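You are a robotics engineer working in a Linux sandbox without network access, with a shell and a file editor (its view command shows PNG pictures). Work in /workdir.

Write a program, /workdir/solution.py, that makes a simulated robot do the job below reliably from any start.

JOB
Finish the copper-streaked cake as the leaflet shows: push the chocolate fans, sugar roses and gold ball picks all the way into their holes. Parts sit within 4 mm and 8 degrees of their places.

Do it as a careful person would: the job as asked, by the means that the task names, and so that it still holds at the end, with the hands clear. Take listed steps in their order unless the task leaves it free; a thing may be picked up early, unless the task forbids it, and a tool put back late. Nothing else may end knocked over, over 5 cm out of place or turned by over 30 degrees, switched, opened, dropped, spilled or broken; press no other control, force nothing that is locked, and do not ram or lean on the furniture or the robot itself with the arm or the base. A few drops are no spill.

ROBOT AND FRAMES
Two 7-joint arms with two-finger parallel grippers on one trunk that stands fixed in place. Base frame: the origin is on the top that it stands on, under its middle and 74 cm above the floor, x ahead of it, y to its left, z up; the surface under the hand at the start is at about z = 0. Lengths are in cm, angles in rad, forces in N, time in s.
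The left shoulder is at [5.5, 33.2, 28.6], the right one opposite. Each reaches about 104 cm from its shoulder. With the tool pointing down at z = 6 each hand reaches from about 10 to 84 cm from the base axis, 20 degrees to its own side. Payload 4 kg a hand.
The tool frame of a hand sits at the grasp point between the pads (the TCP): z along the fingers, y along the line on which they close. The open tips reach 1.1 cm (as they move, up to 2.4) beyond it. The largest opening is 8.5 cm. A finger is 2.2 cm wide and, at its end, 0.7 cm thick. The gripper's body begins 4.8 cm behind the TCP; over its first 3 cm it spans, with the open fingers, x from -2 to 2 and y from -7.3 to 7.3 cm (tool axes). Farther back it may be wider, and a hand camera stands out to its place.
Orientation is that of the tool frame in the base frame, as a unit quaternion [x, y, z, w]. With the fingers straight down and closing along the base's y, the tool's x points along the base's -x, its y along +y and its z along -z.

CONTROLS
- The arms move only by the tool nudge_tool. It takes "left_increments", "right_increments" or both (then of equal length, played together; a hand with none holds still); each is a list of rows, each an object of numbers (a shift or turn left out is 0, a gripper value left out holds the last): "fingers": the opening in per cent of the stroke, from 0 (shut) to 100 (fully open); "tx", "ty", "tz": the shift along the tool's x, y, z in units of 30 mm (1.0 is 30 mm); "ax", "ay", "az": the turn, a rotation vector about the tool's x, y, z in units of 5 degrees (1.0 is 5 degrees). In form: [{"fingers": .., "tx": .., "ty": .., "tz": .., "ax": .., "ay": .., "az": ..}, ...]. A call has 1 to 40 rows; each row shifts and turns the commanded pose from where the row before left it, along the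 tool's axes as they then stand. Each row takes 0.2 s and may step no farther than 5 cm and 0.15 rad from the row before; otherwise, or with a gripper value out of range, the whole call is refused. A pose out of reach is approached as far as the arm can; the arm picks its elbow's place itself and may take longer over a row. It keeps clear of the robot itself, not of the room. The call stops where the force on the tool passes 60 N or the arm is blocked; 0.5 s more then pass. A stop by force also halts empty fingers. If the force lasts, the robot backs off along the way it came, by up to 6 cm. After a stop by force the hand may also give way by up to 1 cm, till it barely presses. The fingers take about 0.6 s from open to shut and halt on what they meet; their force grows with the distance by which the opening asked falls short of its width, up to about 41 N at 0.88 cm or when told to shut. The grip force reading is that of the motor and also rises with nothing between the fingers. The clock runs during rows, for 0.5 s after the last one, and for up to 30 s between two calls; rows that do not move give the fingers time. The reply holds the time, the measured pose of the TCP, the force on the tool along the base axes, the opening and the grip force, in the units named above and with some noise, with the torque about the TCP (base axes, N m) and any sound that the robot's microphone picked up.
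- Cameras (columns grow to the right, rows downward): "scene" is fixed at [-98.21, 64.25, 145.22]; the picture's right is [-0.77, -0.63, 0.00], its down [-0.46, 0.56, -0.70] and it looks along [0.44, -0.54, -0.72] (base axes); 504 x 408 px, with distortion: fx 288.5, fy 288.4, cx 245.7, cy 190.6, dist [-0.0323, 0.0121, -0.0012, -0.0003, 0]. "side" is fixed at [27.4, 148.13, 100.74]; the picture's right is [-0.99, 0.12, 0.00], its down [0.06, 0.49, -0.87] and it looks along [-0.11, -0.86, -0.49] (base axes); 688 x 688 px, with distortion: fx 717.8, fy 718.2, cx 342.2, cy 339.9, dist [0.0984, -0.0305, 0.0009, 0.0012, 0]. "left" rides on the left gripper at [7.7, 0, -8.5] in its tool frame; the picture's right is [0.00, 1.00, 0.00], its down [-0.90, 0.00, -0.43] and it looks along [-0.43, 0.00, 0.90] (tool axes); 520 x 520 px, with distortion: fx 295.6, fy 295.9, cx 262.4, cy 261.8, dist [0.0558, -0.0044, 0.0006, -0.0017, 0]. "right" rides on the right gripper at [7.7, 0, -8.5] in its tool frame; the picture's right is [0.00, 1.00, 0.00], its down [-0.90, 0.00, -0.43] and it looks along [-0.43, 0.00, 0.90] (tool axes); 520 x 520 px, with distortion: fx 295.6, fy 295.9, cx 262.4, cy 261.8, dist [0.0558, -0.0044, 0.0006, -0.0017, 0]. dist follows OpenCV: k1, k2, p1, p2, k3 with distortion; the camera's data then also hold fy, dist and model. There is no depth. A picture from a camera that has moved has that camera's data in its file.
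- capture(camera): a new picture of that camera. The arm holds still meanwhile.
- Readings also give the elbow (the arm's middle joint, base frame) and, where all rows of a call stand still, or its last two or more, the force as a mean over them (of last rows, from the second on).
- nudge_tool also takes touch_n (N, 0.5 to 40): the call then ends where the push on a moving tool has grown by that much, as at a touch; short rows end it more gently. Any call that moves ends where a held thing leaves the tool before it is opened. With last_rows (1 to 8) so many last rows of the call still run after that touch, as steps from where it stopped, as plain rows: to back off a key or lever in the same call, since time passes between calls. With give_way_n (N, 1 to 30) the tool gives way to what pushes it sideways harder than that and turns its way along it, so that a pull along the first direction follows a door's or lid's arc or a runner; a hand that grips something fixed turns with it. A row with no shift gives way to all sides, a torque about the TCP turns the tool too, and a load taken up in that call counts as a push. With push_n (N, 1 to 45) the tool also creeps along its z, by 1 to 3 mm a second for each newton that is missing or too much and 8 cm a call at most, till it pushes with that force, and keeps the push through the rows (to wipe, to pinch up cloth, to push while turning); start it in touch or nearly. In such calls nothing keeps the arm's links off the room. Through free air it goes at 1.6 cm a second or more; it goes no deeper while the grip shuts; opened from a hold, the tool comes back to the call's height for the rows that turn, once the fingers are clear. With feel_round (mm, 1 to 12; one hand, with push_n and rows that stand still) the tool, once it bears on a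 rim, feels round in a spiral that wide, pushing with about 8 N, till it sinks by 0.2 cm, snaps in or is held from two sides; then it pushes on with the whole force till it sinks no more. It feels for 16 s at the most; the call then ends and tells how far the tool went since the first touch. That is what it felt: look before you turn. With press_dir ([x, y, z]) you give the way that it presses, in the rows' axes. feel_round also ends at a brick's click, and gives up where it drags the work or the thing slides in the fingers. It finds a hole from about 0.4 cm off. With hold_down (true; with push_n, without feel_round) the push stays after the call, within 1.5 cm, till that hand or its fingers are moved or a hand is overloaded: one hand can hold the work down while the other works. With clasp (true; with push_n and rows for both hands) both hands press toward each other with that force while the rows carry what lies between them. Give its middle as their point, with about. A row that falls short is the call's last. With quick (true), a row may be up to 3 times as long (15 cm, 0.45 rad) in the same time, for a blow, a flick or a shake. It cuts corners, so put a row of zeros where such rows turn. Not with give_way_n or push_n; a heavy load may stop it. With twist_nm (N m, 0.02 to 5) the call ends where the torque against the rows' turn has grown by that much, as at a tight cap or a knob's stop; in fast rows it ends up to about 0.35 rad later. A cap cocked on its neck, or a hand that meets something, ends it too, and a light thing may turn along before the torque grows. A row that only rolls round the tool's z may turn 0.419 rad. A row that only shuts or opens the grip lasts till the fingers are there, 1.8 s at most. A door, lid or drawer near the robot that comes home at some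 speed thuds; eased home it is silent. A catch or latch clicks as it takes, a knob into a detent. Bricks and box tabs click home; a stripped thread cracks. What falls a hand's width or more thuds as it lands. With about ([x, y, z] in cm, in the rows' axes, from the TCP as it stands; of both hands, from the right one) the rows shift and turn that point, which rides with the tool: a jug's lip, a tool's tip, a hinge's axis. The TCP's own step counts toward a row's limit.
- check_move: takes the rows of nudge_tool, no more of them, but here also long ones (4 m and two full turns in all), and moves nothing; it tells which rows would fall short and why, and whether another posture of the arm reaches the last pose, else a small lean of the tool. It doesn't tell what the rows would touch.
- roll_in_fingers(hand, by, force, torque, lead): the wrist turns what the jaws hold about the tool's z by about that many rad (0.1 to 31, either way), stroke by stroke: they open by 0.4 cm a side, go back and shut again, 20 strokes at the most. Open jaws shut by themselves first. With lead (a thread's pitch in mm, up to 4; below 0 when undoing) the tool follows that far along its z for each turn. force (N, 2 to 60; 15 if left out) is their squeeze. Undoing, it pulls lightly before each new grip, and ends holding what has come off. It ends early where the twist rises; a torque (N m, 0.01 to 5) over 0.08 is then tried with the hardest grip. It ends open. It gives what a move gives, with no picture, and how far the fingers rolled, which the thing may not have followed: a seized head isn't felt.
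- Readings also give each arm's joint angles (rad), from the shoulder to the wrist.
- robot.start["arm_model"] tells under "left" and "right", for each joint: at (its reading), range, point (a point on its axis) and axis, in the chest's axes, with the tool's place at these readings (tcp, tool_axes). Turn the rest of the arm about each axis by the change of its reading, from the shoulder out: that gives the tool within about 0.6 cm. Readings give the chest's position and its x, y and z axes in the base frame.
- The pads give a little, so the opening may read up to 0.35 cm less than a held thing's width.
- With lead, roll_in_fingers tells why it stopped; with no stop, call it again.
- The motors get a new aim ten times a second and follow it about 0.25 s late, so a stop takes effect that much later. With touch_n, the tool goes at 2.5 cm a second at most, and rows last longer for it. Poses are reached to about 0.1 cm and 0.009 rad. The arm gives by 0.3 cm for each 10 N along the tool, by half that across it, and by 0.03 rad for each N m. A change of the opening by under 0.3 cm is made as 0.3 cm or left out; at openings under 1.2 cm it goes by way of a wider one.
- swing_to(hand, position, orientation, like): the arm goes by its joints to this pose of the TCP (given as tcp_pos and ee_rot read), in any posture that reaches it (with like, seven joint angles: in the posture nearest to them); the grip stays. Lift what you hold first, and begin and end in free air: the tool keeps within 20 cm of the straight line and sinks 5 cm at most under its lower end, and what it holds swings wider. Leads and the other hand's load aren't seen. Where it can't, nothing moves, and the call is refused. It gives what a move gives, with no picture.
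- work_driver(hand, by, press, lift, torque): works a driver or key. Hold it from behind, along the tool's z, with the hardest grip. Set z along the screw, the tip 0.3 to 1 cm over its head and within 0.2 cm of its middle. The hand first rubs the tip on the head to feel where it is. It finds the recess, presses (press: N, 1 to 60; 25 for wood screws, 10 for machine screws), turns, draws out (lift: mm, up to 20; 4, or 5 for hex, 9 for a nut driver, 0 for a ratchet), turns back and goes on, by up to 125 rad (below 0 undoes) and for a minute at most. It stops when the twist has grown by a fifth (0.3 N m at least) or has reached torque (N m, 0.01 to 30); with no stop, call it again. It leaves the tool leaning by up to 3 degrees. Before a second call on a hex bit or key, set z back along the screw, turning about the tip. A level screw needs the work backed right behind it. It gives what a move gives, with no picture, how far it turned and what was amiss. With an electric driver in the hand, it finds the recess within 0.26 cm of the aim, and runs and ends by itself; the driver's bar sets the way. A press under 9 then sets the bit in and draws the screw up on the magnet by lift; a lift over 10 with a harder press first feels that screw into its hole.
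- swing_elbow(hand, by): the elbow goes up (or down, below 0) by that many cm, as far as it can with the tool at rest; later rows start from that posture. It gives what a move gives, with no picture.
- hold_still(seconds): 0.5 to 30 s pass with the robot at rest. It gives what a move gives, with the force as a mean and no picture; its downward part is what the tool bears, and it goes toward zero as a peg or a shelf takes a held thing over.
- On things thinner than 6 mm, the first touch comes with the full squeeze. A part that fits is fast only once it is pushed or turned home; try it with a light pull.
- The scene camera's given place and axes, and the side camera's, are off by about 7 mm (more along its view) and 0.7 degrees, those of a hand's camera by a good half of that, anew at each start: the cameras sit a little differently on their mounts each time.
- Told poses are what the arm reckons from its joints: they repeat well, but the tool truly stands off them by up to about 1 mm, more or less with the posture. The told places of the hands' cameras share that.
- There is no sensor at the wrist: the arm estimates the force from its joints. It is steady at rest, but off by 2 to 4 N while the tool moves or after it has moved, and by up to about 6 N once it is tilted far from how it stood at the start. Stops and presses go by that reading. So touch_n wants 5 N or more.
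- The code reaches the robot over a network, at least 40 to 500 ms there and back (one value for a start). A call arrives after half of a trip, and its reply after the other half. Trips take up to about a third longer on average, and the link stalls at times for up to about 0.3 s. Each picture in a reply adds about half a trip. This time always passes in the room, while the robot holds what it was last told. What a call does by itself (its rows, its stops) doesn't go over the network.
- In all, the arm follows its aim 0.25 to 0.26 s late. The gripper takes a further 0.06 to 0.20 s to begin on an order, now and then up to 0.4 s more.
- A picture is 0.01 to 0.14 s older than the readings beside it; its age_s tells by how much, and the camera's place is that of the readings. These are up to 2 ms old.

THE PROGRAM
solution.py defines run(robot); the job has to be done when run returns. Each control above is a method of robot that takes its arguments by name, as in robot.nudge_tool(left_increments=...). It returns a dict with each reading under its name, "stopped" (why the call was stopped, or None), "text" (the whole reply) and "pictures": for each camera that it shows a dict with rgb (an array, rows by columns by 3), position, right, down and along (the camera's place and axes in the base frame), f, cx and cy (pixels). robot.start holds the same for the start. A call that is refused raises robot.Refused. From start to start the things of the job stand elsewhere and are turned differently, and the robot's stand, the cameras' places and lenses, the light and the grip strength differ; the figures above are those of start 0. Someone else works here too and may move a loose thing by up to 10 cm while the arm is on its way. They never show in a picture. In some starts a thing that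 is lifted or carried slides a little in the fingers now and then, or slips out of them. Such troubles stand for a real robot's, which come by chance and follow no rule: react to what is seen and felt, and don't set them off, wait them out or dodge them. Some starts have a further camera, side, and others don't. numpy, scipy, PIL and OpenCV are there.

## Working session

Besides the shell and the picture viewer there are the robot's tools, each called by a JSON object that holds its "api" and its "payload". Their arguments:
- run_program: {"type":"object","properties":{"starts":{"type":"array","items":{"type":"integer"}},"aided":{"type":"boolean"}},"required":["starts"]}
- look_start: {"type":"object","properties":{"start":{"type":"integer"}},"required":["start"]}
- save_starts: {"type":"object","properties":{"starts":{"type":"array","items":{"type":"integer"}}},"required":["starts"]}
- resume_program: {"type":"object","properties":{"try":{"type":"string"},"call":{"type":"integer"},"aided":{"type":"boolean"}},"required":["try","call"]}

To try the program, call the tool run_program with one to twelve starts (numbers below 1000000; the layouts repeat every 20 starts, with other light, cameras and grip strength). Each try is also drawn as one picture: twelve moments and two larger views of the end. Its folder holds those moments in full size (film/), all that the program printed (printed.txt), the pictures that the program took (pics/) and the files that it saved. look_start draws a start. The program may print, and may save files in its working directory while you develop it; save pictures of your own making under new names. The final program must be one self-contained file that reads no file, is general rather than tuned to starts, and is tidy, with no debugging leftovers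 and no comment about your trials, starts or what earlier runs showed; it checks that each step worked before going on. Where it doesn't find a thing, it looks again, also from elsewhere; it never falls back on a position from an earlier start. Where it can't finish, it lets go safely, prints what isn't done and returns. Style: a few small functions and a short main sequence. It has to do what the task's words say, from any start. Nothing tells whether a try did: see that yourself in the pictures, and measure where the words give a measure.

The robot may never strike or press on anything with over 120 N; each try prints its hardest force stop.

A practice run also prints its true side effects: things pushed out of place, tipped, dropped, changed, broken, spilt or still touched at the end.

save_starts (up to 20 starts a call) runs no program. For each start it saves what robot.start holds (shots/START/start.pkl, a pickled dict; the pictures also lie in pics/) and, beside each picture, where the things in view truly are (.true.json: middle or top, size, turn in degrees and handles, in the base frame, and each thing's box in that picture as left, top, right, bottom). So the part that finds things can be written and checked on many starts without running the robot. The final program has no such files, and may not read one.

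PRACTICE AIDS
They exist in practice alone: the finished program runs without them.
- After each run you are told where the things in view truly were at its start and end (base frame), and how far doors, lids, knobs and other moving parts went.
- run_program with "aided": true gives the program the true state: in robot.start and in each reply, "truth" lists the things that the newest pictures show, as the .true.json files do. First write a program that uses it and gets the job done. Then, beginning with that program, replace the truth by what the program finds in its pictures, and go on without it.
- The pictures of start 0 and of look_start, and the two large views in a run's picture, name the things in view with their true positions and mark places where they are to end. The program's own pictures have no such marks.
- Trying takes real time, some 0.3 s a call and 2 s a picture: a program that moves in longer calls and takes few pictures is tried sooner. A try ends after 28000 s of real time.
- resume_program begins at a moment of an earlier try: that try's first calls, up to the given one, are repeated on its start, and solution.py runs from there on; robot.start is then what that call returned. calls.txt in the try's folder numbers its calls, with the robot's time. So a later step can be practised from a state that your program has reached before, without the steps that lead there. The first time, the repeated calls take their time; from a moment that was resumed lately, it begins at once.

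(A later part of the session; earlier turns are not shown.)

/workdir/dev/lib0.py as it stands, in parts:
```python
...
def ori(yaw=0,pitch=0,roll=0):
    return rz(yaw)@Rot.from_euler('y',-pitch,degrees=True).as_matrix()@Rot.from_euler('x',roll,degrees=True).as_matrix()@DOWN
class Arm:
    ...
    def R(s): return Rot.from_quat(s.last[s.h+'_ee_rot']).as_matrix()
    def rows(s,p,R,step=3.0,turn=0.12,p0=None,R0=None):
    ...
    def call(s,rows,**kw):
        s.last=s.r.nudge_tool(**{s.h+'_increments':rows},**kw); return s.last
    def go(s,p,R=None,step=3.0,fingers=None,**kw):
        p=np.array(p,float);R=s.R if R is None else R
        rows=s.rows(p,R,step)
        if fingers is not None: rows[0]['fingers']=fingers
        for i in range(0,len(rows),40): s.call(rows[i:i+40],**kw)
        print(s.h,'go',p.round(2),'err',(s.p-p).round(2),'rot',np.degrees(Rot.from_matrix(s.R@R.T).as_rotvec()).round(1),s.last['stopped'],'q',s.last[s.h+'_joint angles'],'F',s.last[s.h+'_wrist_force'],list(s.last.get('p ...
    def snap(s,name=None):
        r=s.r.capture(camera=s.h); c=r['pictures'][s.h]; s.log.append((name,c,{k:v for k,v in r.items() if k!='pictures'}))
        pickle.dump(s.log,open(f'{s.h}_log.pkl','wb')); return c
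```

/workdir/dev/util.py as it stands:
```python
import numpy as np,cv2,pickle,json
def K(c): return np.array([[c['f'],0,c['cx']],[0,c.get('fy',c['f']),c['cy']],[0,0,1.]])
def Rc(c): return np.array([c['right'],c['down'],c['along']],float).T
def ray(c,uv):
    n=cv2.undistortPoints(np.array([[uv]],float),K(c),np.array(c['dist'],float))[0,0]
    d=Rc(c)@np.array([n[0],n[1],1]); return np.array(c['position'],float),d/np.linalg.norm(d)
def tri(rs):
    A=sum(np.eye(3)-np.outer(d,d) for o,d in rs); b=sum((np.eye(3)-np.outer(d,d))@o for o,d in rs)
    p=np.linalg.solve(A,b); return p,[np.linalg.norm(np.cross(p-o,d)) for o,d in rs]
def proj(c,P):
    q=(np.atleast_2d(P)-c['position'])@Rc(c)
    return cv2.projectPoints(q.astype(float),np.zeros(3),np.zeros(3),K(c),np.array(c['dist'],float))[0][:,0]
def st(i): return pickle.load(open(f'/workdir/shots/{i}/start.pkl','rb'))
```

View /tmp/b.png

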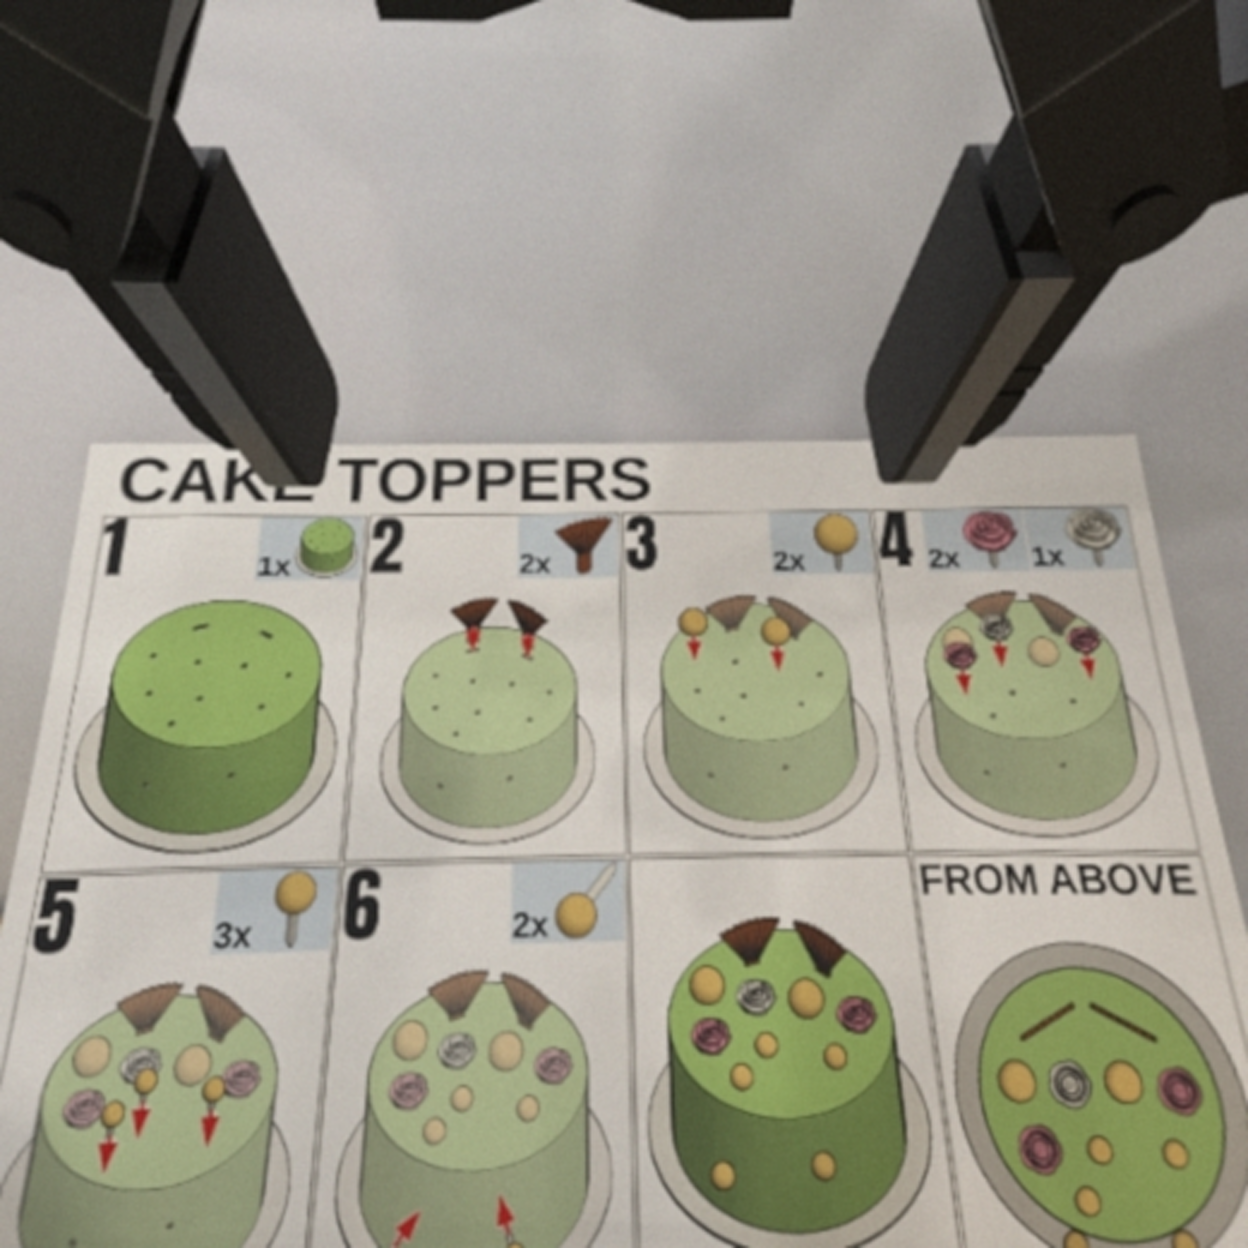

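View /tmp/a.png

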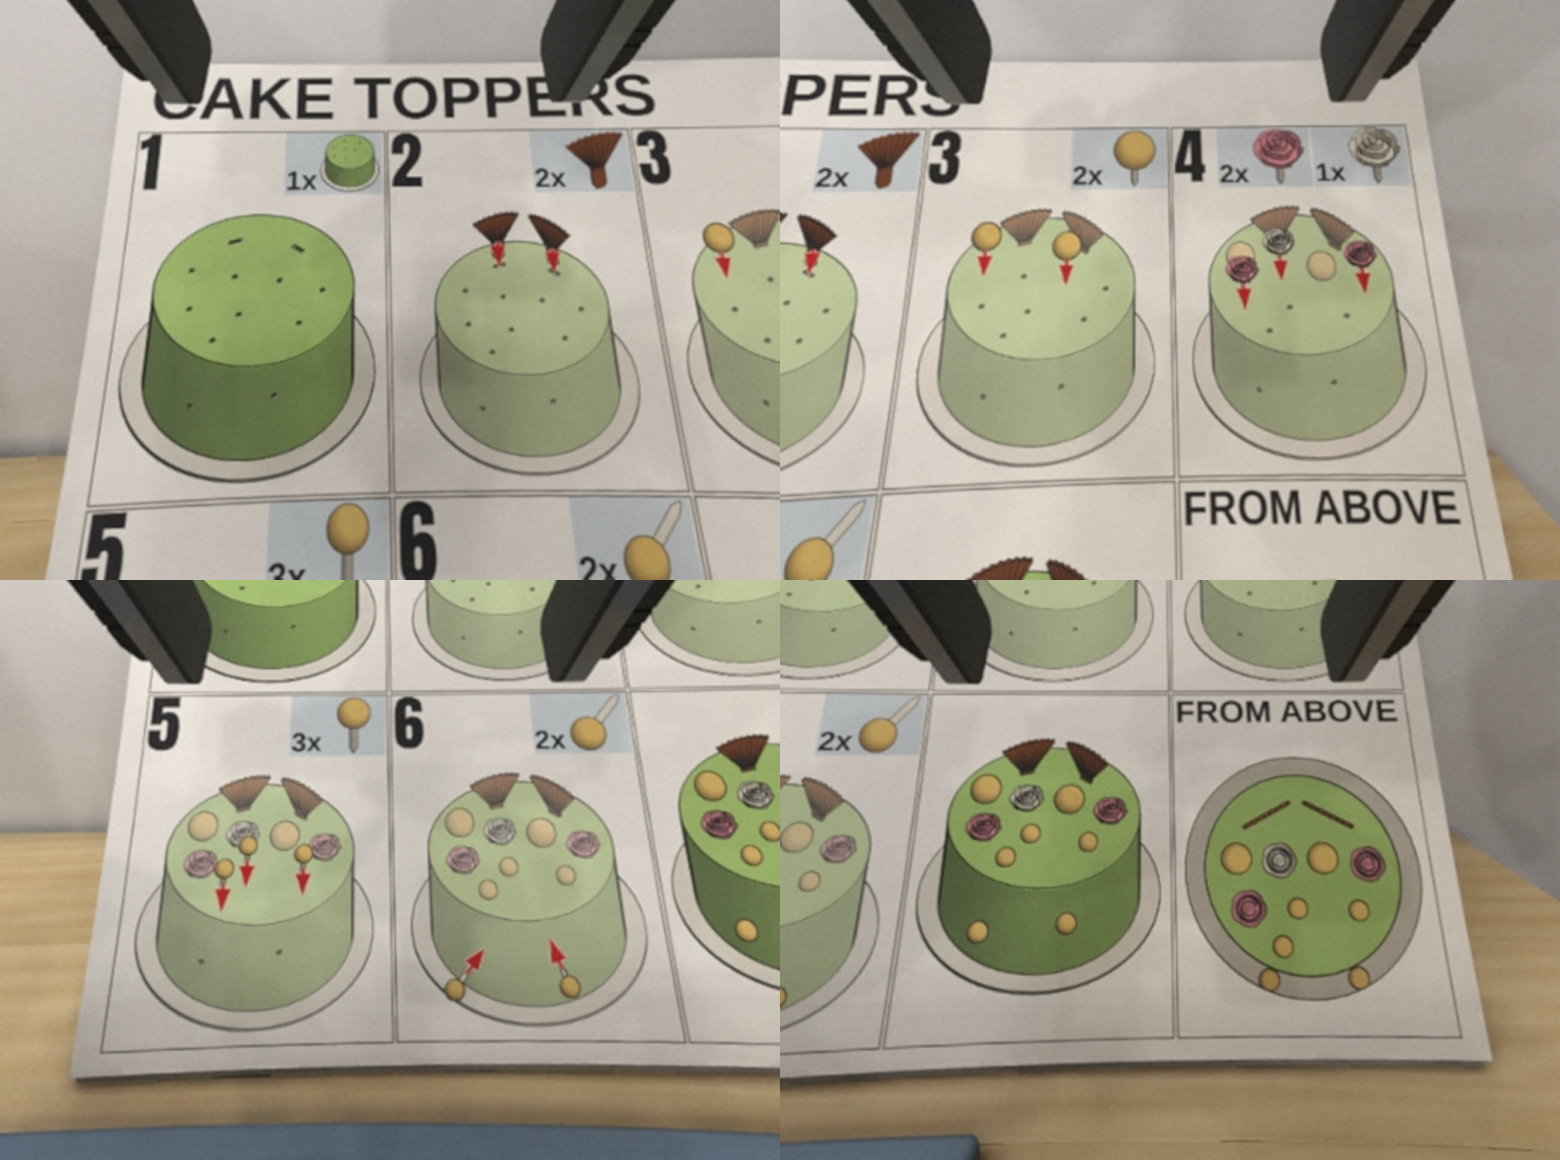

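```bash
cd /workdir/runs/003_start0 && python3 -c "
import pickle,cv2,numpy as np
L=pickle.load(open('left_log.pkl','rb'));R=pickle.load(open('right_log.pkl','rb'))
ims=[cv2.resize(c['rgb'][:,:,::-1].copy(),None,fx=1.5,fy=1.5,interpolation=cv2.INTER_CUBIC) for n,c,r in L+R[-1:]]
cv2.imwrite('/tmp/a.png',np.vstack([np.hstack(ims[:2]),np.hstack(ims[2:])]))
print(L[-1][2]['text'],L[-1][2]['taken'],L[-1][2]['truth'])
"
```

```text
taken  [{'name': 'copper-streaked cake', 'centre': [29.2, 30.0, 10.4], 'size': [24.4, 24.4, 12.3], 'yaw': -90.0, 'tilt': 0, 'foot_top_z': [4.2, 16.5]}, {'name': 'copper chocolate fan', 'centre': [24.1, 7.0, 5.3], 'size': [5.8, 0.4, 7.8], 'yaw': -90.0, 'tilt': 2, 'foot_top_z': [1.4, 9.2]}, {'name': 'copper chocolate fan', 'centre': [24.1, -2.0, 5.3], 'size': [5.8, 0.4, 7.8], 'yaw': -90.0, 'tilt': 2, 'foot_top_z': [1.4, 9.2]}, {'name': 'large gold ball pick', 'centre': [23.9, 65.1, 4.3], 'size': [3.2, 3.2, 5.8], 'yaw': -90.0, 'tilt': 2, 'foot_top_z': [1.3, 7.3]}, {'name': 'large gold ball pick', 'centre': [24.0, 58.1, 4.3], 'size': [3.2, 3.2, 5.8], 'yaw': -90.0, 'tilt': 2, 'foot_top_z': [1.3, 7.3]}, {'name': 'white sugar rose', 'centre': [18.4, 9.5, 3.9], 'size': [3.3, 3.3, 5.0], 'yaw': -90.0, 'tilt': 2, 'foot_top_z': [1.4, 6.5]}, {'name': 'pink sugar rose', 'centre': [18.6, 2.6, 3.9], 'size': [3.3, 3.3, 5.0], 'yaw': -90.0, 'tilt': 2, 'foot_top_z': [1.3, 6.5]}, {'name': 'pink sugar rose', 'centre': [18.6, -4.4, 3.9], 'size': [3.3, 3.3, 5.0], 'yaw': -90.0, 'tilt': 2, 'foot_top_z': [1.3, 6.5]}, {'name': 'small gold ball pick', 'centre': [23.9, 51.0, 3.7], 'size': [2.0, 2.0, 4.6], 'yaw': -90.0, 'tilt': 2, 'foot_top_z': [1.4, 6.1]}, {'name': 'small gold ball pick', 'centre': [18.5, 49.1, 3.7], 'size': [2.0, 2.0, 4.6], 'yaw': -90.0, 'tilt': 2, 'foot_top_z':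 [1.4, 6.1]}, {'name': 'small gold ball pick', 'centre': [18.5, 54.9, 3.7], 'size': [2.0, 2.0, 4.6], 'yaw': -90.0, 'tilt': 3, 'foot_top_z': [1.3, 6.1]}, {'name': 'small gold ball pick', 'centre': [18.5, 60.7, 3.7], 'size': [2.0, 2.0, 4.6], 'yaw': -90.0, 'tilt': 2, 'foot_top_z': [1.4, 6.1]}, {'name': 'small gold ball pick', 'centre': [18.5, 66.5, 3.7], 'size': [2.0, 2.0, 4.6], 'yaw': -90.0, 'tilt': 2, 'foot_top_z': [1.4, 6.1]}, {'name': 'low turntable platter', 'centre': [29.2, 30.0, 3.7], 'handles': [[16.0, 30.0, 3.7]], 'moves': 'turns', 'axis': [0.0, 0.0, 1.0], 'pivot': [29.2, 30.0, 3.7], 'now': -0.0, 'shut_open': [0.0, 360.0]}, {'name': 'cake topper board', 'centre': [31.7, 30.0, 1.7], 'size': [80.0, 33.0, 3.4], 'yaw': -90.0, 'tilt': 0, 'foot_top_z': [0.0, 3.4]}, {'name': 'cake topper leaflet', 'centre': [60.0, -5.4, 13.3], 'size': [42.0, 19.3, 26.5], 'yaw': -89.0, 'tilt': 0, 'foot_top_z': [0.0, 26.5]}]
```

View /tmp/a.png

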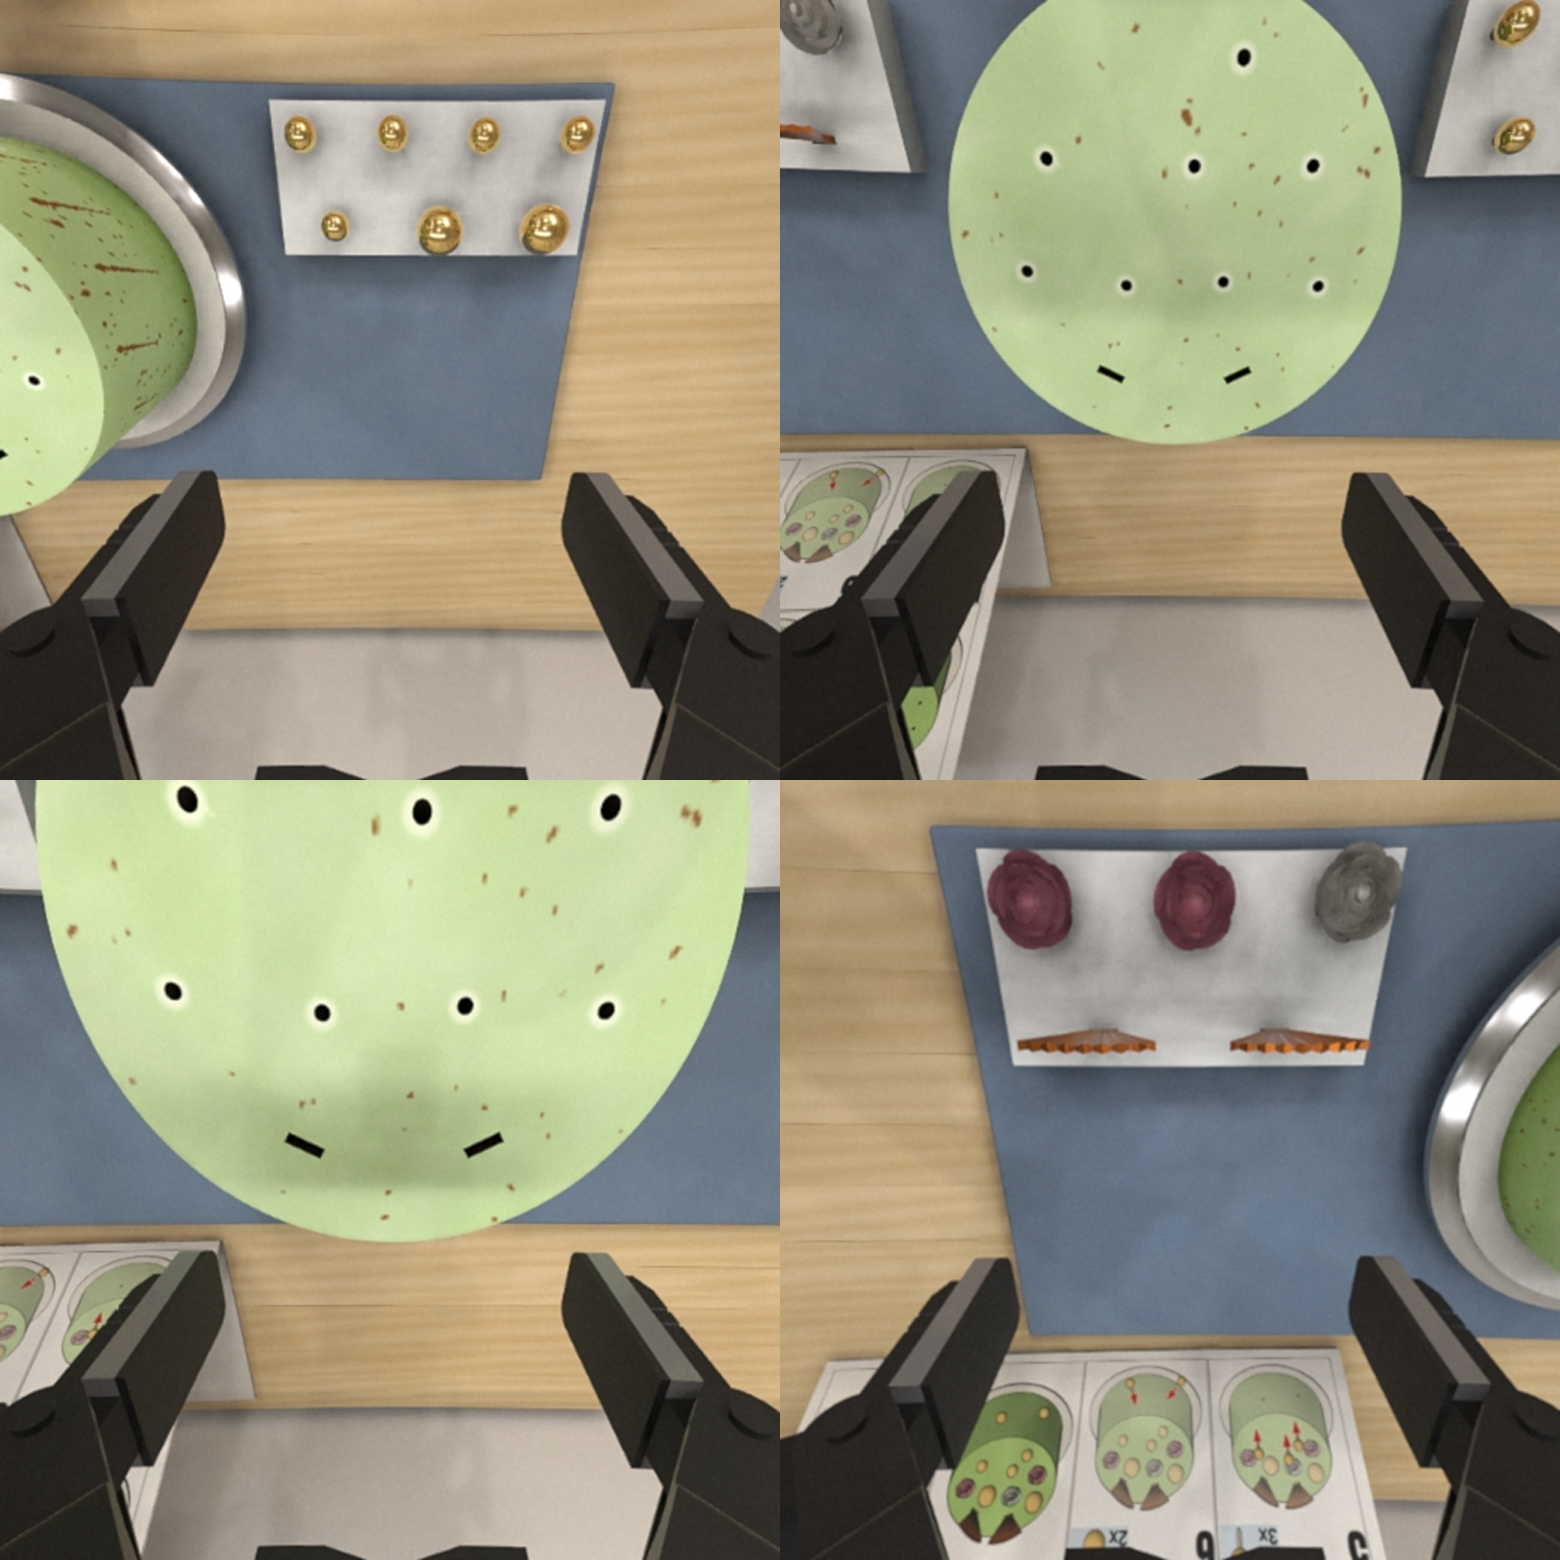

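View /workdir/runs/003_start0/film.png

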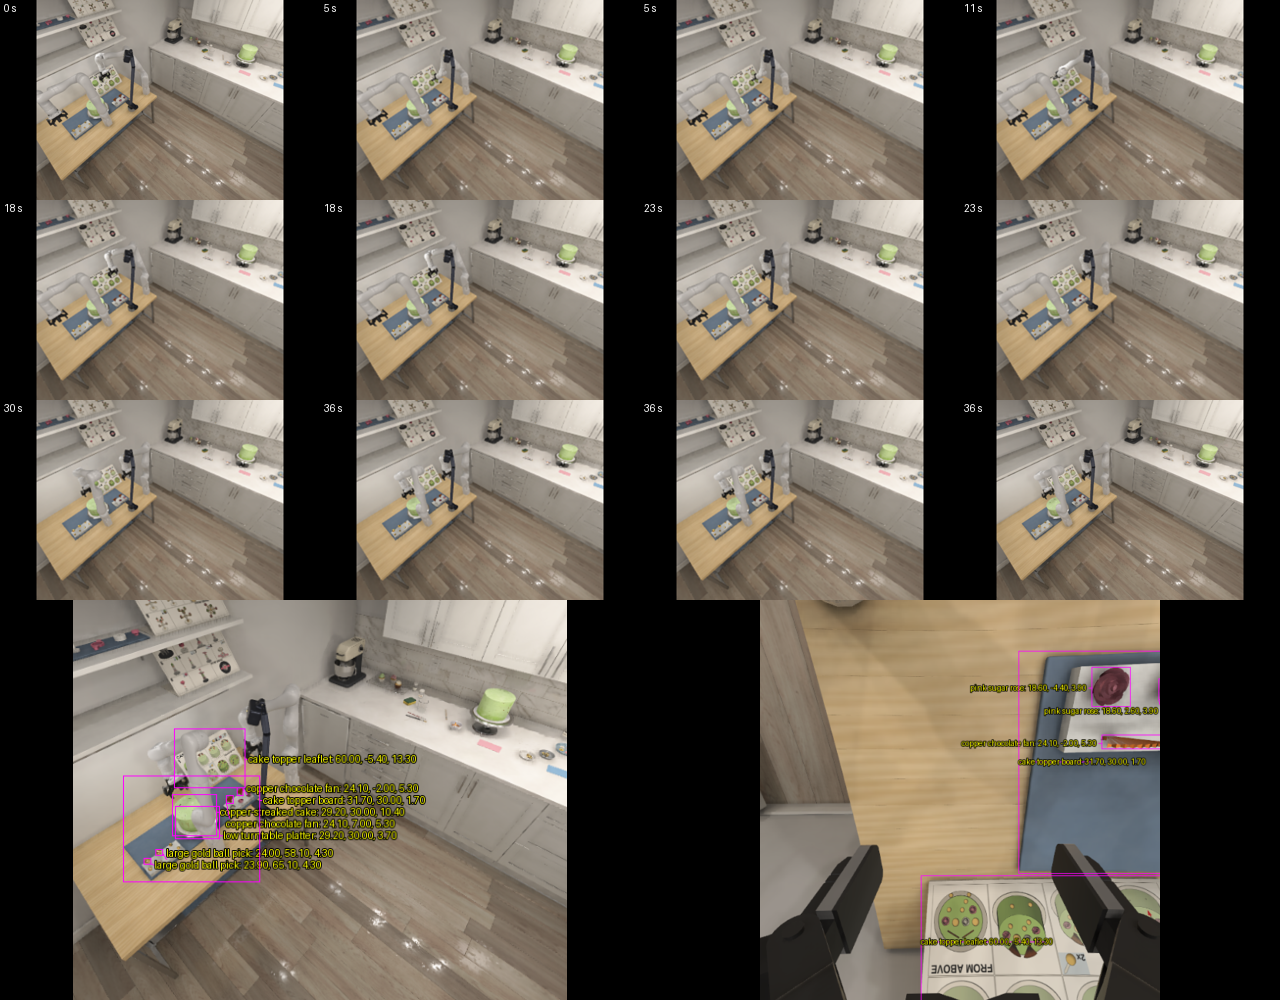

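```bash
cd /workdir && cat >> dev/lib0.py <<'E'
    def view(s,target,yaw,pitch=0,roll=0,dist=22,ang=11):
        R=ori(yaw,pitch,roll);a=np.radians(ang)
        cam=np.array(target,float)-dist*(R@np.array([-np.sin(a),0,np.cos(a)]))
        return cam-R@np.array([7.68,0,-8.45]),R
    def grip(s,w):
        s.call([{'fingers':float(w/8.5*100)},{},{}]); print('grip',w,s.last[s.h+'_width'],s.last[s.h+'_grasp_force'])
E
cat dev/lib0.py > solution.py; cat >> solution.py <<'E'
def run(robot):
    R=Arm(robot,'right');L=Arm(robot,'left')
    C=[29.2,30,16.5]
    R.go([36,5,28],ori(0,0))
    for i,(y,p,r,d) in enumerate([(0,0,0,20),(35,0,0,20),(-45,0,0,20),(-90,0,0,20),(-140,0,0,20),(-90,0,25,20),(-90,-25,0,20),(0,0,25,20),(0,20,0,20),(0,-20,0,20),(-60,0,0,15)]):
        R.go(*R.view(C,y,p,r,d)); R.snap('cal')
    R.go([30,5,25],ori(0,0))
    R.go([26,-10,25],ori(0,0))
    L.go([22,58,30],ori(100,0))
    for i,(y,p,r,d) in enumerate([(90,0,0,20),(135,0,0,20),(180,0,0,20),(225,0,0,20),(270,0,0,20),(180,25,0,20),(180,-15,0,20),(180,0,25,20),(180,0,-25,20),(120,-25,0,20),(150,0,0,15)]):
        L.go(*L.view(C,y,p,r,d)); L.snap('cal')
    L.go([30,45,28],ori(180,0))
    L.go([30,56,20],ori(180,0))
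    L.go(*L.view([21,58,5],180,20,0,18)); L.snap('balls')
    L.go(*L.view([24,58,5],180,45,0,16)); L.snap('balls')
    L.go([38,50,28],ori(180,0))
    R.go(*R.view([24,2.5,6],0,0,0,18)); R.snap('fans')
    R.go(*R.view([20,2.5,5],-90,0,0,18)); R.snap('fans')
    R.go(*R.view([24,2.5,5],-170,30,0,17)); R.snap('fans')
    R.go(*R.view([20,2.5,5],-90,0,0,22))
    R.go([20,5,22],ori(0,0))
    p,Rm=R.view([20,27,10],45,35,0,17)
    print(robot.check_move(right_increments=R.rows(p,Rm,100,10))['text'])
    p,Rm=R.view([19,28,10],55,30,0,21)
    print(p)
    R.go(p,Rm);R.snap('side')
E
```

```text
(no output)
```

{"api": "run_program", "payload": {"starts": [0]}}

```text
start 0: the program ran to its end; ended at 97 s after 66 calls; force stops 0; side effects: none; picture: runs/004_start0/film.png
truly, at the start (base frame, cm): copper-streaked cake middle [29.2, 30.0, 10.4], turned -90.0 degrees; copper chocolate fan middle [24.1, 7.0, 5.3], turned -90.0 degrees; copper chocolate fan middle [24.1, -2.0, 5.3], turned -90.0 degrees; large gold ball pick middle [23.9, 65.1, 4.3], turned -90.0 degrees; large gold ball pick middle [24.0, 58.1, 4.3], turned -90.0 degrees; white sugar rose middle [18.4, 9.5, 3.9], turned -90.0 degrees; pink sugar rose middle [18.6, 2.6, 3.9], turned -90.0 degrees; pink sugar rose middle [18.6, -4.4, 3.9], turned -90.0 degrees; small gold ball pick middle [23.9, 51.0, 3.7], turned -90.0 degrees; small gold ball pick middle [18.5, 49.1, 3.7], turned -90.0 degrees; small gold ball pick middle [18.5, 54.9, 3.7], turned -90.0 degrees; small gold ball pick middle [18.5, 60.7, 3.7], turned -90.0 degrees; small gold ball pick middle [18.5, 66.5, 3.7], turned -90.0 degrees; cake topper leaflet middle [60.0, -5.4, 13.3], turned -89.0 degrees; low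 turntable platter middle [29.2, 30.0, 3.7], turned to -0.0 degrees (shut 0.0, open 360.0); cake topper board middle [31.7, 30.0, 1.7], turned -90.0 degrees
truly, at the end (base frame, cm): copper-streaked cake middle [29.2, 30.0, 10.4], turned -90.0 degrees; copper chocolate fan middle [24.1, 7.0, 5.3], turned -90.0 degrees; copper chocolate fan middle [24.1, -2.0, 5.3], turned -90.0 degrees; large gold ball pick middle [23.9, 65.1, 4.3], turned -90.0 degrees; large gold ball pick middle [24.0, 58.1, 4.3], turned -90.0 degrees; white sugar rose middle [18.4, 9.5, 3.9], turned -90.0 degrees; pink sugar rose middle [18.6, 2.6, 3.9], turned -90.0 degrees; pink sugar rose middle [18.6, -4.4, 3.9], turned -90.0 degrees; small gold ball pick middle [23.9, 51.0, 3.7], turned -90.0 degrees; small gold ball pick middle [18.5, 49.1, 3.7], turned -90.0 degrees; small gold ball pick middle [18.5, 54.9, 3.7], turned -90.0 degrees; small gold ball pick middle [18.5, 60.7, 3.7], turned -90.0 degrees; small gold ball pick middle [18.5, 66.5, 3.7], turned -90.0 degrees; low turntable platter middle [29.2, 30.0, 3.7], turned to -0.0 degrees (shut 0.0, open 360.0); cake topper board middle [31.7, 30.0, 1.7], turned -90.0 degrees; cake topper leaflet middle [60.0, -5.4, 13.3], turned -89.0 degrees
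truly, parts that move: low turntable platter turns from 0 (shut) to 360 (open) degrees: -0 at the start, -0 to -0 on the way, -0 at the end
.8  17.2 -77.6] None q [0.784, 1.183, 2.592, 2.142, -0.578, 2.047, -3.065] F [-1.1, -2.5, 0.6] [] t 68.2
left go [25.09 37.13 25.  ] err [ 2.89 -3.25  2.35] rot [ 23.6   8.7 -18.6] None q [0.784, 1.183, 2.592, 2.142, -0.578, 2.047, -3.065] F [-1.2, -2.5, 0.6] [] t 70.0
left go [25.03 32.41 22.77] err [2.95 1.47 4.58] rot [  0.1  -0.  -49. ] None q [0.784, 1.183, 2.592, 2.142, -0.578, 2.047, -3.065] F [-1.2, -2.4, 0.4] [] t 71.7
left go [30. 45. 28.] err [ -2.02 -11.11  -0.65] rot [  0.1  -0.  -79. ] None q [0.784, 1.183, 2.592, 2.142, -0.578, 2.047, -3.065] F [-1.2, -2.4, 0.5] [] t 73.5
left go [30. 56. 20.] err [ -1.98 -21.94   7.35] rot [  0.1  -0.  -78.6] None q [0.778, 1.183, 2.592, 2.142, -0.578, 2.047, -3.068] F [-1.5, -2.8, 1.1] [] t 74.7
left go [20.16 58.   15.12] err [  7.86 -23.94  12.22] rot [-13.6 -16.8 -77.7] None q [0.778, 1.183, 2.592, 2.142, -0.578, 2.047, -3.068] F [-1.4, -2.7, 1.1] [] t 75.9
left go [25.86 58.   13.4 ] err [  2.13 -23.77  13.86] rot [-30.4 -37.7 -73.7] None q [0.77, 1.183, 2.588, 2.145, -0.579, 2.044, -3.07] F [0.4, -0.6, 1.3] [] t 77.7
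left go [38. 50. 28.] err [ -9.99 -15.54  -0.74] rot [  0.1  -0.  -77.5] None q [0.754, 1.189, 2.594, 2.145, -0.579, 2.051, -3.06] F [-1.0, -1.3, 0.8] [] t 79.5
right go [28.25  2.5  15.22] err [-0.37 -2.05  1.59] rot [-0.2  0.1  0. ] None q [0.787, 0.401, -0.272, 1.864, 0.136, 0.899, 2.019] F [0.9, -0.5, -0.2] [] t 81.6
right go [20.   -1.75 14.22] err [-0.06 -0.04 -0.05] rot [ 0.1  0.2 -0.3] None q [1.201, 0.318, 0.072, 2.094, -0.038, 0.731, 0.463] F [2.7, -0.8, -0.7] [] t 86.0
right go [24.27  2.55 14.35] err [-2.93 -2.99 -0.11] rot [ 17.5 -14.8  54.7] None q [1.173, 0.443, 0.141, 1.899, -0.148, 0.965, 0.215] F [1.4, -2.9, 1.5] [] t 88.6
right go [20.   -0.98 18.15] err [-0.02 -0.01  0.02] rot [ 0.2 -0.1  0.3] None q [1.199, 0.255, 0.052, 2.012, -0.016, 0.871, 0.438] F [0.6, -0.6, -1.4] [] t 90.9
right go [20.  5. 22.] err [ 0.03  0.04 -0.12] rot [-0.3  0.1 -0.3] None q [1.038, 0.337, -0.234, 1.761, 0.089, 1.059, 1.833] F [2.0, -1.3, -0.9] [] t 94.7
right hand would fall short: row 1 (row 1: the arm would meet the other arm; short by 18.8 cm and 0.873 rad; no clear posture reaches the last pose from here; it does with the tool turned by [0.471, -0.052, 0.209] rad about the base axes)
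[17.3359604  25.62350516 22.37098652]
right go [17.34 25.62 22.37] err [  2.33 -18.04  -0.41] rot [-12.7  24.4 -47. ] None q [1.082, 0.354, -0.258, 1.74, 0.157, 1.019, 1.855] F [2.6, -2.5, -0.2] [] t 96.4
```

```bash
cd /workdir/runs/004_start0 && cut -c1-190 printed.txt | head -24
```

```text
right go [36.  5. 28.] err [ 0.01  0.04 -0.06] rot [-0.1  0.  -0.1] None q [0.902, 0.443, 0.003, 1.375, 0.0, 1.325, 2.241] F [2.7, -1.5, -0.5] [] t 1.1
right go [33.06 30.   27.68] err [ 0.06 -1.59  0.04] rot [ 0.1 -0.1 -0.1] None q [1.154, 1.136, 0.007, 0.028, -0.007, 1.974, 1.988] F [1.5, -0.1, 0.8] [] t 4.2
right go [32.37 32.22 27.68] err [ 0.51 -3.37 -0.04] rot [  0.6  -0.  -28.9] None q [1.159, 1.14, 0.065, 0.021, -0.065, 1.97, 2.089] F [1.2, -1.4, -0.5] [] t 10.3
right go [31.93 27.27 27.68] err [-0.01 -0.07  0.04] rot [ 0.  0. -0.] None q [1.19, 0.969, 0.145, 0.4, -0.12, 1.777, 1.222] F [0.7, -0.2, 0.4] [] t 13.4
right go [29.2  26.14 27.68] err [-0.03  0.02  0.02] rot [-0.   0.2 -0.2] None q [1.262, 0.873, 0.239, 0.606, -0.185, 1.676, 0.442] F [4.0, -0.8, -1.5] [] t 16.4
right go [26.24 27.52 27.68] err [ 0.04  0.05 -0.  ] rot [-0.1 -0.   0.3] None q [1.342, 0.892, 0.358, 0.579, -0.278, 1.7, -0.443] F [2.6, -1.3, -1.0] [] t 19.6
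right go [24.47 26.14 26.63] err [-0.02 -0.01  0.01] rot [-0.  -0.3  0.2] None q [1.663, 0.752, 0.415, 1.005, 0.155, 1.337, 0.178] F [0.8, 0.0, -0.5] [] t 23.1
right go [29.2  21.77 25.  ] err [-0.04 -0.09 -0.02] rot [ 0.1  0.3 -0.3] None q [1.112, 0.468, 0.08, 1.534, -0.358, 0.789, 0.724] F [-0.4, 0.3, -0.1] [] t 26.0
right go [33.06 25.27 26.63] err [ 0.14 -0.05  0.03] rot [-0.  -0.1  0.1] None q [0.878, 0.588, -0.262, 1.292, -0.075, 0.894, 2.11] F [1.7, -1.3, -0.3] [] t 30.3
right go [29.01 30.   28.33] err [-0.12  0.04 -0.05] rot [ 0.1  0.1 -0.1] None q [1.379, 0.895, 0.017, 0.593, 0.325, 1.58, 1.785] F [-0.1, -0.3, 0.2] [] t 33.1
right go [36.66 30.   25.69] err [-4.57 -0.04  1.55] rot [  0.2 -23.9  -0. ] None q [1.204, 1.143, -0.089, 0.035, 0.155, 1.936, 1.96] F [-0.1, -0.8, 2.0] [] t 35.5
right go [31.61 25.83 22.77] err [ 0.08 -0.07 -0.04] rot [-0.   0.2 -0.4] None q [1.148, 0.894, -0.023, 0.719, 0.014, 1.531, 0.925] F [1.1, -0.9, -0.2] [] t 38.9
right go [30.  5. 25.] err [0.02 0.   0.06] rot [0.  0.  0.5] None q [0.803, 0.403, -0.29, 1.559, 0.12, 1.197, 2.035] F [1.5, 0.7, -0.6] [] t 42.4
right go [ 26. -10.  25.] err [-0.06  0.02 -0.06] rot [ 0.2 -0.2  0. ] None q [0.585, 0.072, -0.284, 1.988, 0.023, 1.08, 2.262] F [3.6, 1.3, 0.4] [] t 44.5
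left go [22. 58. 30.] err [-0.02  0.02  0.02] rot [-0.2 -0.   0.5] None q [0.054, 0.899, 2.197, 1.913, -0.707, 1.799, -2.709] F [-0.9, -1.4, 1.9] [] t 50.7
left go [29.2  33.86 27.68] err [-0.18 -0.07 -0.05] rot [ 0.2 -0.  -0.2] None q [0.798, 1.182, 2.564, 2.115, -0.609, 2.053, -2.922] F [0.6, 0.0, 1.6] [] t 53.6
left go [26.47 32.73 27.68] err [ 1.91  1.   -0.08] rot [  0.1  -0.  -35.9] None q [0.796, 1.18, 2.585, 2.129, -0.586, 2.051, -3.056] F [-0.6, -0.9, 2.7] [] t 55.6
left go [25.34 30.   27.68] err [ 2.97  3.77 -0.12] rot [  0.1  -0.  -80.5] None q [0.792, 1.182, 2.585, 2.131, -0.586, 2.051, -3.058] F [0.3, -1.6, 1.7] [] t 57.3
left go [26.47 27.27 27.68] err [ 1.84  6.49 -0.12] rot [ 1.00e-01  1.00e-01 -1.25e+02] None q [0.789, 1.183, 2.587, 2.131, -0.585, 2.053, -3.063] F [-0.2, -1.2, 1.0] [] t 59.2
left go [29.2  26.14 27.68] err [-1.    7.66 -0.21] rot [ 1.0e-01  1.0e-01 -1.7e+02] None q [0.791, 1.182, 2.587, 2.136, -0.583, 2.049, -3.061] F [0.8, -1.7, 0.8] [] t 60.9
left go [30.42 30.   28.27] err [-2.28  3.89 -0.81] rot [-17.2 -20.8 -78.1] None q [0.785, 1.182, 2.588, 2.136, -0.581, 2.049, -3.063] F [-0.5, -1.2, 0.8] [] t 62.8
left go [22.57 30.   26.3 ] err [5.49 3.81 1.16] rot [ 10.5  12.5 -78.5] None q [0.785, 1.183, 2.594, 2.138, -0.578, 2.051, -3.068] F [-1.6, -1.8, -0.7] [] t 64.5
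left go [25.34 34.73 26.63] err [ 2.64 -0.84  0.72] rot [ 21.  -17.2 -77.6] None q [0.784, 1.183, 2.592, 2.142, -0.578, 2.047, -3.065] F [-1.2, -2.4, 0.5] [] t 66.4
left go [25.34 25.27 26.63] err [2.64 8.62 0.72] rot [-20.8  17.2 -77.6] None q [0.784, 1.183, 2.592, 2.142, -0.578, 2.047, -3.065] F [-1.1, -2.5, 0.6] [] t 68.2
```

```bash
cd /workdir && cat > dev/kin.py <<'E'
import sys; sys.path.insert(0,'/workdir/dev')
from util import *
from lib0 import ori,Rot
from scipy.optimize import least_squares
S=st(0)
def fk(h,q,pts=False):
    m=S['arm_model'][h];R=np.eye(3);t=np.array([0,0,28.58]);P=[]
    for a,p,q0,qq in zip(m['axis'],m['point'],m['at'],q):
        a=np.array(a)/np.linalg.norm(a);p=np.array(p);P.append(R@p+t)
        r=Rot.from_rotvec(a*(qq-q0)).as_matrix();t=t+R@(p-r@p);R=R@r
    T=np.array(m['tool_axes']).T
    if pts: return np.array(P)
    return R@np.array(m['tcp'])+t,R@T
def ik(h,p,R,q0,w=0.003):
    def f(q):
        a,b=fk(h,q);return np.r_[(a-p)/30,Rot.from_matrix(b@R.T).as_rotvec(),w*(q-q0),w*3*q[2]]
    r=least_squares(f,q0);return r.x
if __name__=='__main__':
    np.set_printoptions(precision=2,suppress=True,linewidth=150)
    print(fk('left',[0.784,1.183,2.592,2.142,-0.578,2.047,-3.065]))
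    def t(n,p,R,q7=0):
        p=np.array(p,float);w=p-31*R[:,2];ph=np.arctan2(w[1]-33,w[0]-6)
        q=ik('left',p,R,np.array([-ph,0.1,0,2,0,1,q7]));print(n,q,'wrist',w,'elbow',fk('left',q,1)[3])
    for n,p in dict(fan=[24,-2,10],rose=[18.5,-4.4,7],rose2=[18.5,9.5,7],b=[23.9,51,7],b2=[18.5,54.9,7],b3=[18.5,49.1,7],h=[21.5,32.6,19],f=[36,33,26]).items(): t(n,p,ori(-180))
    t('b3',[18.5,49.1,6.5],ori(-180,20));t('b3',[18.5,49.1,6.5],ori(-135,20))
    for be in (15,25,35):
      for th in (40,63,90,117,130):
        a=np.radians(th);t(f'side {be} {th}',[29.2+13*np.cos(a),30+13*np.sin(a),11],ori(th,-(90-be)),-2)
    for th in (-45,0,45,90):
        a=np.radians(th);t(f'rim {th}',[29.2+13.5*np.cos(a),30+13.5*np.sin(a),6.3],ori(th-180,20),0)
E
python3 dev/kin.py
```

```text
(array([28.02, 33.9 , 27.37]), array([[ 0.19, -0.98,  0.  ],
       [-0.98, -0.19,  0.  ],
       [-0.  , -0.  , -1.  ]]))
fan [ 1.14  0.49  0.07  1.98 -0.05  0.67 -1.04] wrist [24. -2. 41.] elbow [14.72 15.09 65.66]
rose [ 1.31  0.56  0.1   2.01 -0.09  0.58 -1.16] wrist [18.5 -4.4 38. ] elbow [12.18 11.58 64.28]
rose2 [ 1.15  0.39  0.1   2.41 -0.11  0.35 -0.96] wrist [18.5  9.5 38. ] elbow [12.96 18.64 67.52]
b [-0.85  0.38 -0.07  2.44  0.08  0.33  0.7 ] wrist [23.9 51.  38. ] elbow [15.77 44.98 67.72]
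b2 [-1.14  0.38 -0.1   2.45  0.11  0.32  0.94] wrist [18.5 54.9 38. ] elbow [12.01 47.2  67.74]
b3 [-0.99  0.32 -0.09  2.59  0.13  0.23  0.78] wrist [18.5 49.1 38. ] elbow [12.8  44.41 68.52]
h [ 0.02 -0.21 -0.    2.46 -0.    0.89 -0.02] wrist [21.5 32.6 50. ] elbow [-2.94 33.67 69.7 ]
f [-0.    0.04  0.    1.98  0.    1.12  0.  ] wrist [36. 33. 57.] elbow [ 7.7  33.54 70.63]
b3 [-0.62  0.48 -0.    2.38  0.36  0.6   0.28] wrist [29.1  49.1  35.63] elbow [21.67 44.76 65.83]
b3 [-0.87  0.51 -0.    2.3   0.05  0.68  0.04] wrist [26.   56.6  35.63] elbow [18.84 49.12 65.28]
side 15 40 [-0.39  1.24  0.05  1.15 -0.33  2.04 -3.32] wrist [62.1  57.6  19.02] elbow [42.63 48.71 42.1 ]
side 15 63 [-0.67  1.15  0.04  1.42 -0.43  1.84 -3.33] wrist [48.7  68.26 19.02] elbow [35.91 57.25 45.57]
side 15 90 [-1.02  1.06  0.04  1.78 -0.52  1.59 -3.26] wrist [29.2  72.94 19.02] elbow [24.79 64.63 49.03]
side 15 117 [-1.44  1.02  0.04  2.14 -0.59  1.31 -3.1 ] wrist [ 9.7  68.26 19.02] elbow [10.19 68.71 50.45]
side 15 130 [-1.69  1.04  0.04  2.3  -0.6   1.16 -2.99] wrist [ 1.6  62.9  19.02] elbow [ 1.26 69.01 49.85]
side 25 40 [-0.38  1.12  0.05  1.27 -0.3   1.87 -3.32] wrist [60.68 56.42 24.1 ] elbow [40.95 47.57 46.95]
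side 25 63 [-0.65  1.03  0.05  1.52 -0.4   1.69 -3.34] wrist [47.86 66.62 24.1 ] elbow [34.4  55.32 50.19]
side 25 90 [-1.    0.93  0.04  1.86 -0.51  1.45 -3.29] wrist [29.2 71.1 24.1] elbow [23.91 61.69 53.63]
side 25 117 [-1.41  0.88  0.04  2.22 -0.61  1.19 -3.14] wrist [10.54 66.62 24.1 ] elbow [10.71 65.02 55.49]
side 25 130 [-1.65  0.88  0.04  2.38 -0.64  1.05 -3.03] wrist [ 2.78 61.48 24.1 ] elbow [ 2.78 65.37 55.28]
side 35 40 [-0.36  0.99  0.05  1.39 -0.28  1.7  -3.32] wrist [58.61 54.68 28.78] elbow [38.74 46.05 51.58]
side 35 63 [-0.63  0.91  0.05  1.62 -0.38  1.54 -3.36] wrist [46.63 64.21 28.78] elbow [32.54 52.87 54.5 ]
side 35 90 [-0.96  0.8   0.05  1.95 -0.5   1.31 -3.33] wrist [29.2  68.39 28.78] elbow [22.91 58.12 57.81]
side 35 117 [-1.36  0.73  0.04  2.3  -0.62  1.07 -3.2 ] wrist [11.77 64.21 28.78] elbow [11.39 60.5  59.98]
side 35 130 [-1.6   0.72  0.05  2.47 -0.67  0.94 -3.08] wrist [ 4.52 59.41 28.78] elbow [ 4.73 60.78 60.17]
rim -45 [ 0.46  0.69 -0.    1.84  0.14  0.95  0.23] wrist [46.24 12.96 35.43] elbow [30.28 21.67 61.04]
rim 0 [ 0.06  0.73  0.    1.75 -0.03  1.02 -0.04] wrist [53.3  30.   35.43] elbow [33.9  31.78 60.07]
rim 45 [-0.33  0.66  0.01  1.92 -0.2   0.89 -0.3 ] wrist [46.24 47.04 35.43] elbow [30.13 41.88 61.9 ]
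rim 90 [-0.73  0.52  0.01  2.28 -0.45  0.63 -0.42] wrist [29.2  54.1  35.43] elbow [21.21 47.46 65.06]
```

```bash
cd /workdir && cat > dev/cal.py <<'E'
import sys; sys.path.insert(0,'/workdir/dev')
from util import *
from lib0 import Rot
from scipy.optimize import least_squares
from scipy import ndimage as ni
np.set_printoptions(precision=3,suppress=True,linewidth=150)
def holes(c):
    im=c['rgb'].astype(np.float32);g=im[...,1]
    bg=cv2.morphologyEx(cv2.GaussianBlur(g,(0,0),1),cv2.MORPH_CLOSE,np.ones((25,25)))
    d=g/np.maximum(bg,1)
    lab,n=ni.label(d<0.5);out=[]
    for i,sl in enumerate(ni.find_objects(lab)):
        m=lab==i+1
        if m.sum()<12 or m.sum()>500 or d[m].min()>0.22: continue
        ring=ni.binary_dilation(m,iterations=8)&~ni.binary_dilation(m,iterations=5)
        r=im[ring];gr=((r[:,1]>r[:,2]*1.1)&(r[:,1]>r[:,0]*0.98)&(r[:,1]>0.6*np.median(r[:,1]))).mean()
        if gr<0.9: continue
        mm=ni.binary_dilation(m,iterations=2)
        if mm[0].any() or mm[-1].any() or mm[:,0].any() or mm[:,-1].any(): continue
        w=np.clip((0.75-d)/0.5,0,1)*mm
        v,u=ni.center_of_mass(w);out.append((u,v,w.sum()))
    return np.array(out)
CT=np.array([7.68,0,-8.45]);a=np.radians(25.48)
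CR=np.array([[0,1,0],[-np.cos(a),0,-np.sin(a)],[-np.sin(a),0,np.cos(a)]]).T
def fix(c,x):
    R=Rc(c);T=R@CR.T;R2=T@Rot.from_rotvec(x[3:6]).as_matrix()@CR
    return dict(c,position=c['position']+T@x[:3],right=R2[:,0],down=R2[:,1],along=R2[:,2])
def onz(c,uv,z):
    o,d=ray(c,uv);return o+d*(z-o[2])/d[2]
def bundle(cs,verbose=True):
    obs=[];P=[]
    for k,c in enumerate(cs):
        for u,v,w in holes(c):
            p=onz(c,(u,v),16.5)
            j=[i for i,q in enumerate(P) if np.linalg.norm(p-q)<2]
            if not j: P.append(p);j=[len(P)-1]
            obs.append((k,j[0],u,v,w))
    P=np.array(P)
    def f(x):
        Q=np.c_[x[7:].reshape(-1,2),np.full(len(P),x[6])];cc=[fix(c,x) for c in cs]
        return np.concatenate([proj(cc[k],Q[j])[0]-(u,v) for k,j,u,v,w in obs])
    r=least_squares(f,np.r_[np.zeros(6),16.5,P[:,:2].ravel()])
    e=r.fun.reshape(-1,2)
    if verbose:
        print('n',len(obs),'rms',e.std(),'mount',r.x[:3],np.degrees(r.x[3:6]),'z',r.x[6])
        ks=np.array([o[0] for o in obs])
        for k in range(len(cs)): print(k,(ks==k).sum(),e[ks==k].mean(0),e[ks==k].std(0))
        Q=r.x[7:].reshape(-1,2);print(Q[np.lexsort((Q[:,1],np.round(Q[:,0]/3)))])
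    return r.x
if __name__=='__main__':
    L=pickle.load(open(sys.argv[1],'rb'))
    bundle([c for n,c,r in L if n=='cal'])
E
python3 dev/cal.py runs/004_start0/right_log.pkl
```

```text
n 109 rms 0.2669842063664428 mount [-0.176 -0.225  0.643] [-0.083 -0.551  0.212] z 16.3956756492945
0 10 [-0.054  0.067] [0.146 0.124]
1 10 [-0.    -0.247] [0.075 0.036]
2 10 [-0.218  0.365] [0.069 0.093]
3 10 [-0.002  0.104] [0.068 0.065]
4 10 [ 0.224 -0.349] [0.067 0.143]
5 10 [ 0.02  -0.295] [0.105 0.123]
6 10 [-0.336  0.381] [0.087 0.115]
7 10 [-0.028 -0.394] [0.179 0.186]
8 10 [0.265 0.455] [0.061 0.093]
9 10 [0.273 0.068] [0.077 0.072]
10 9 [-0.084 -0.139] [0.085 0.087]
[[21.756 32.576]
 [25.158 24.575]
 [25.356 30.779]
 [25.352 35.777]
 [29.759 23.075]
 [30.356 27.679]
 [30.155 32.28 ]
 [30.352 36.778]
 [34.96  26.678]
 [34.95  33.29 ]]
```

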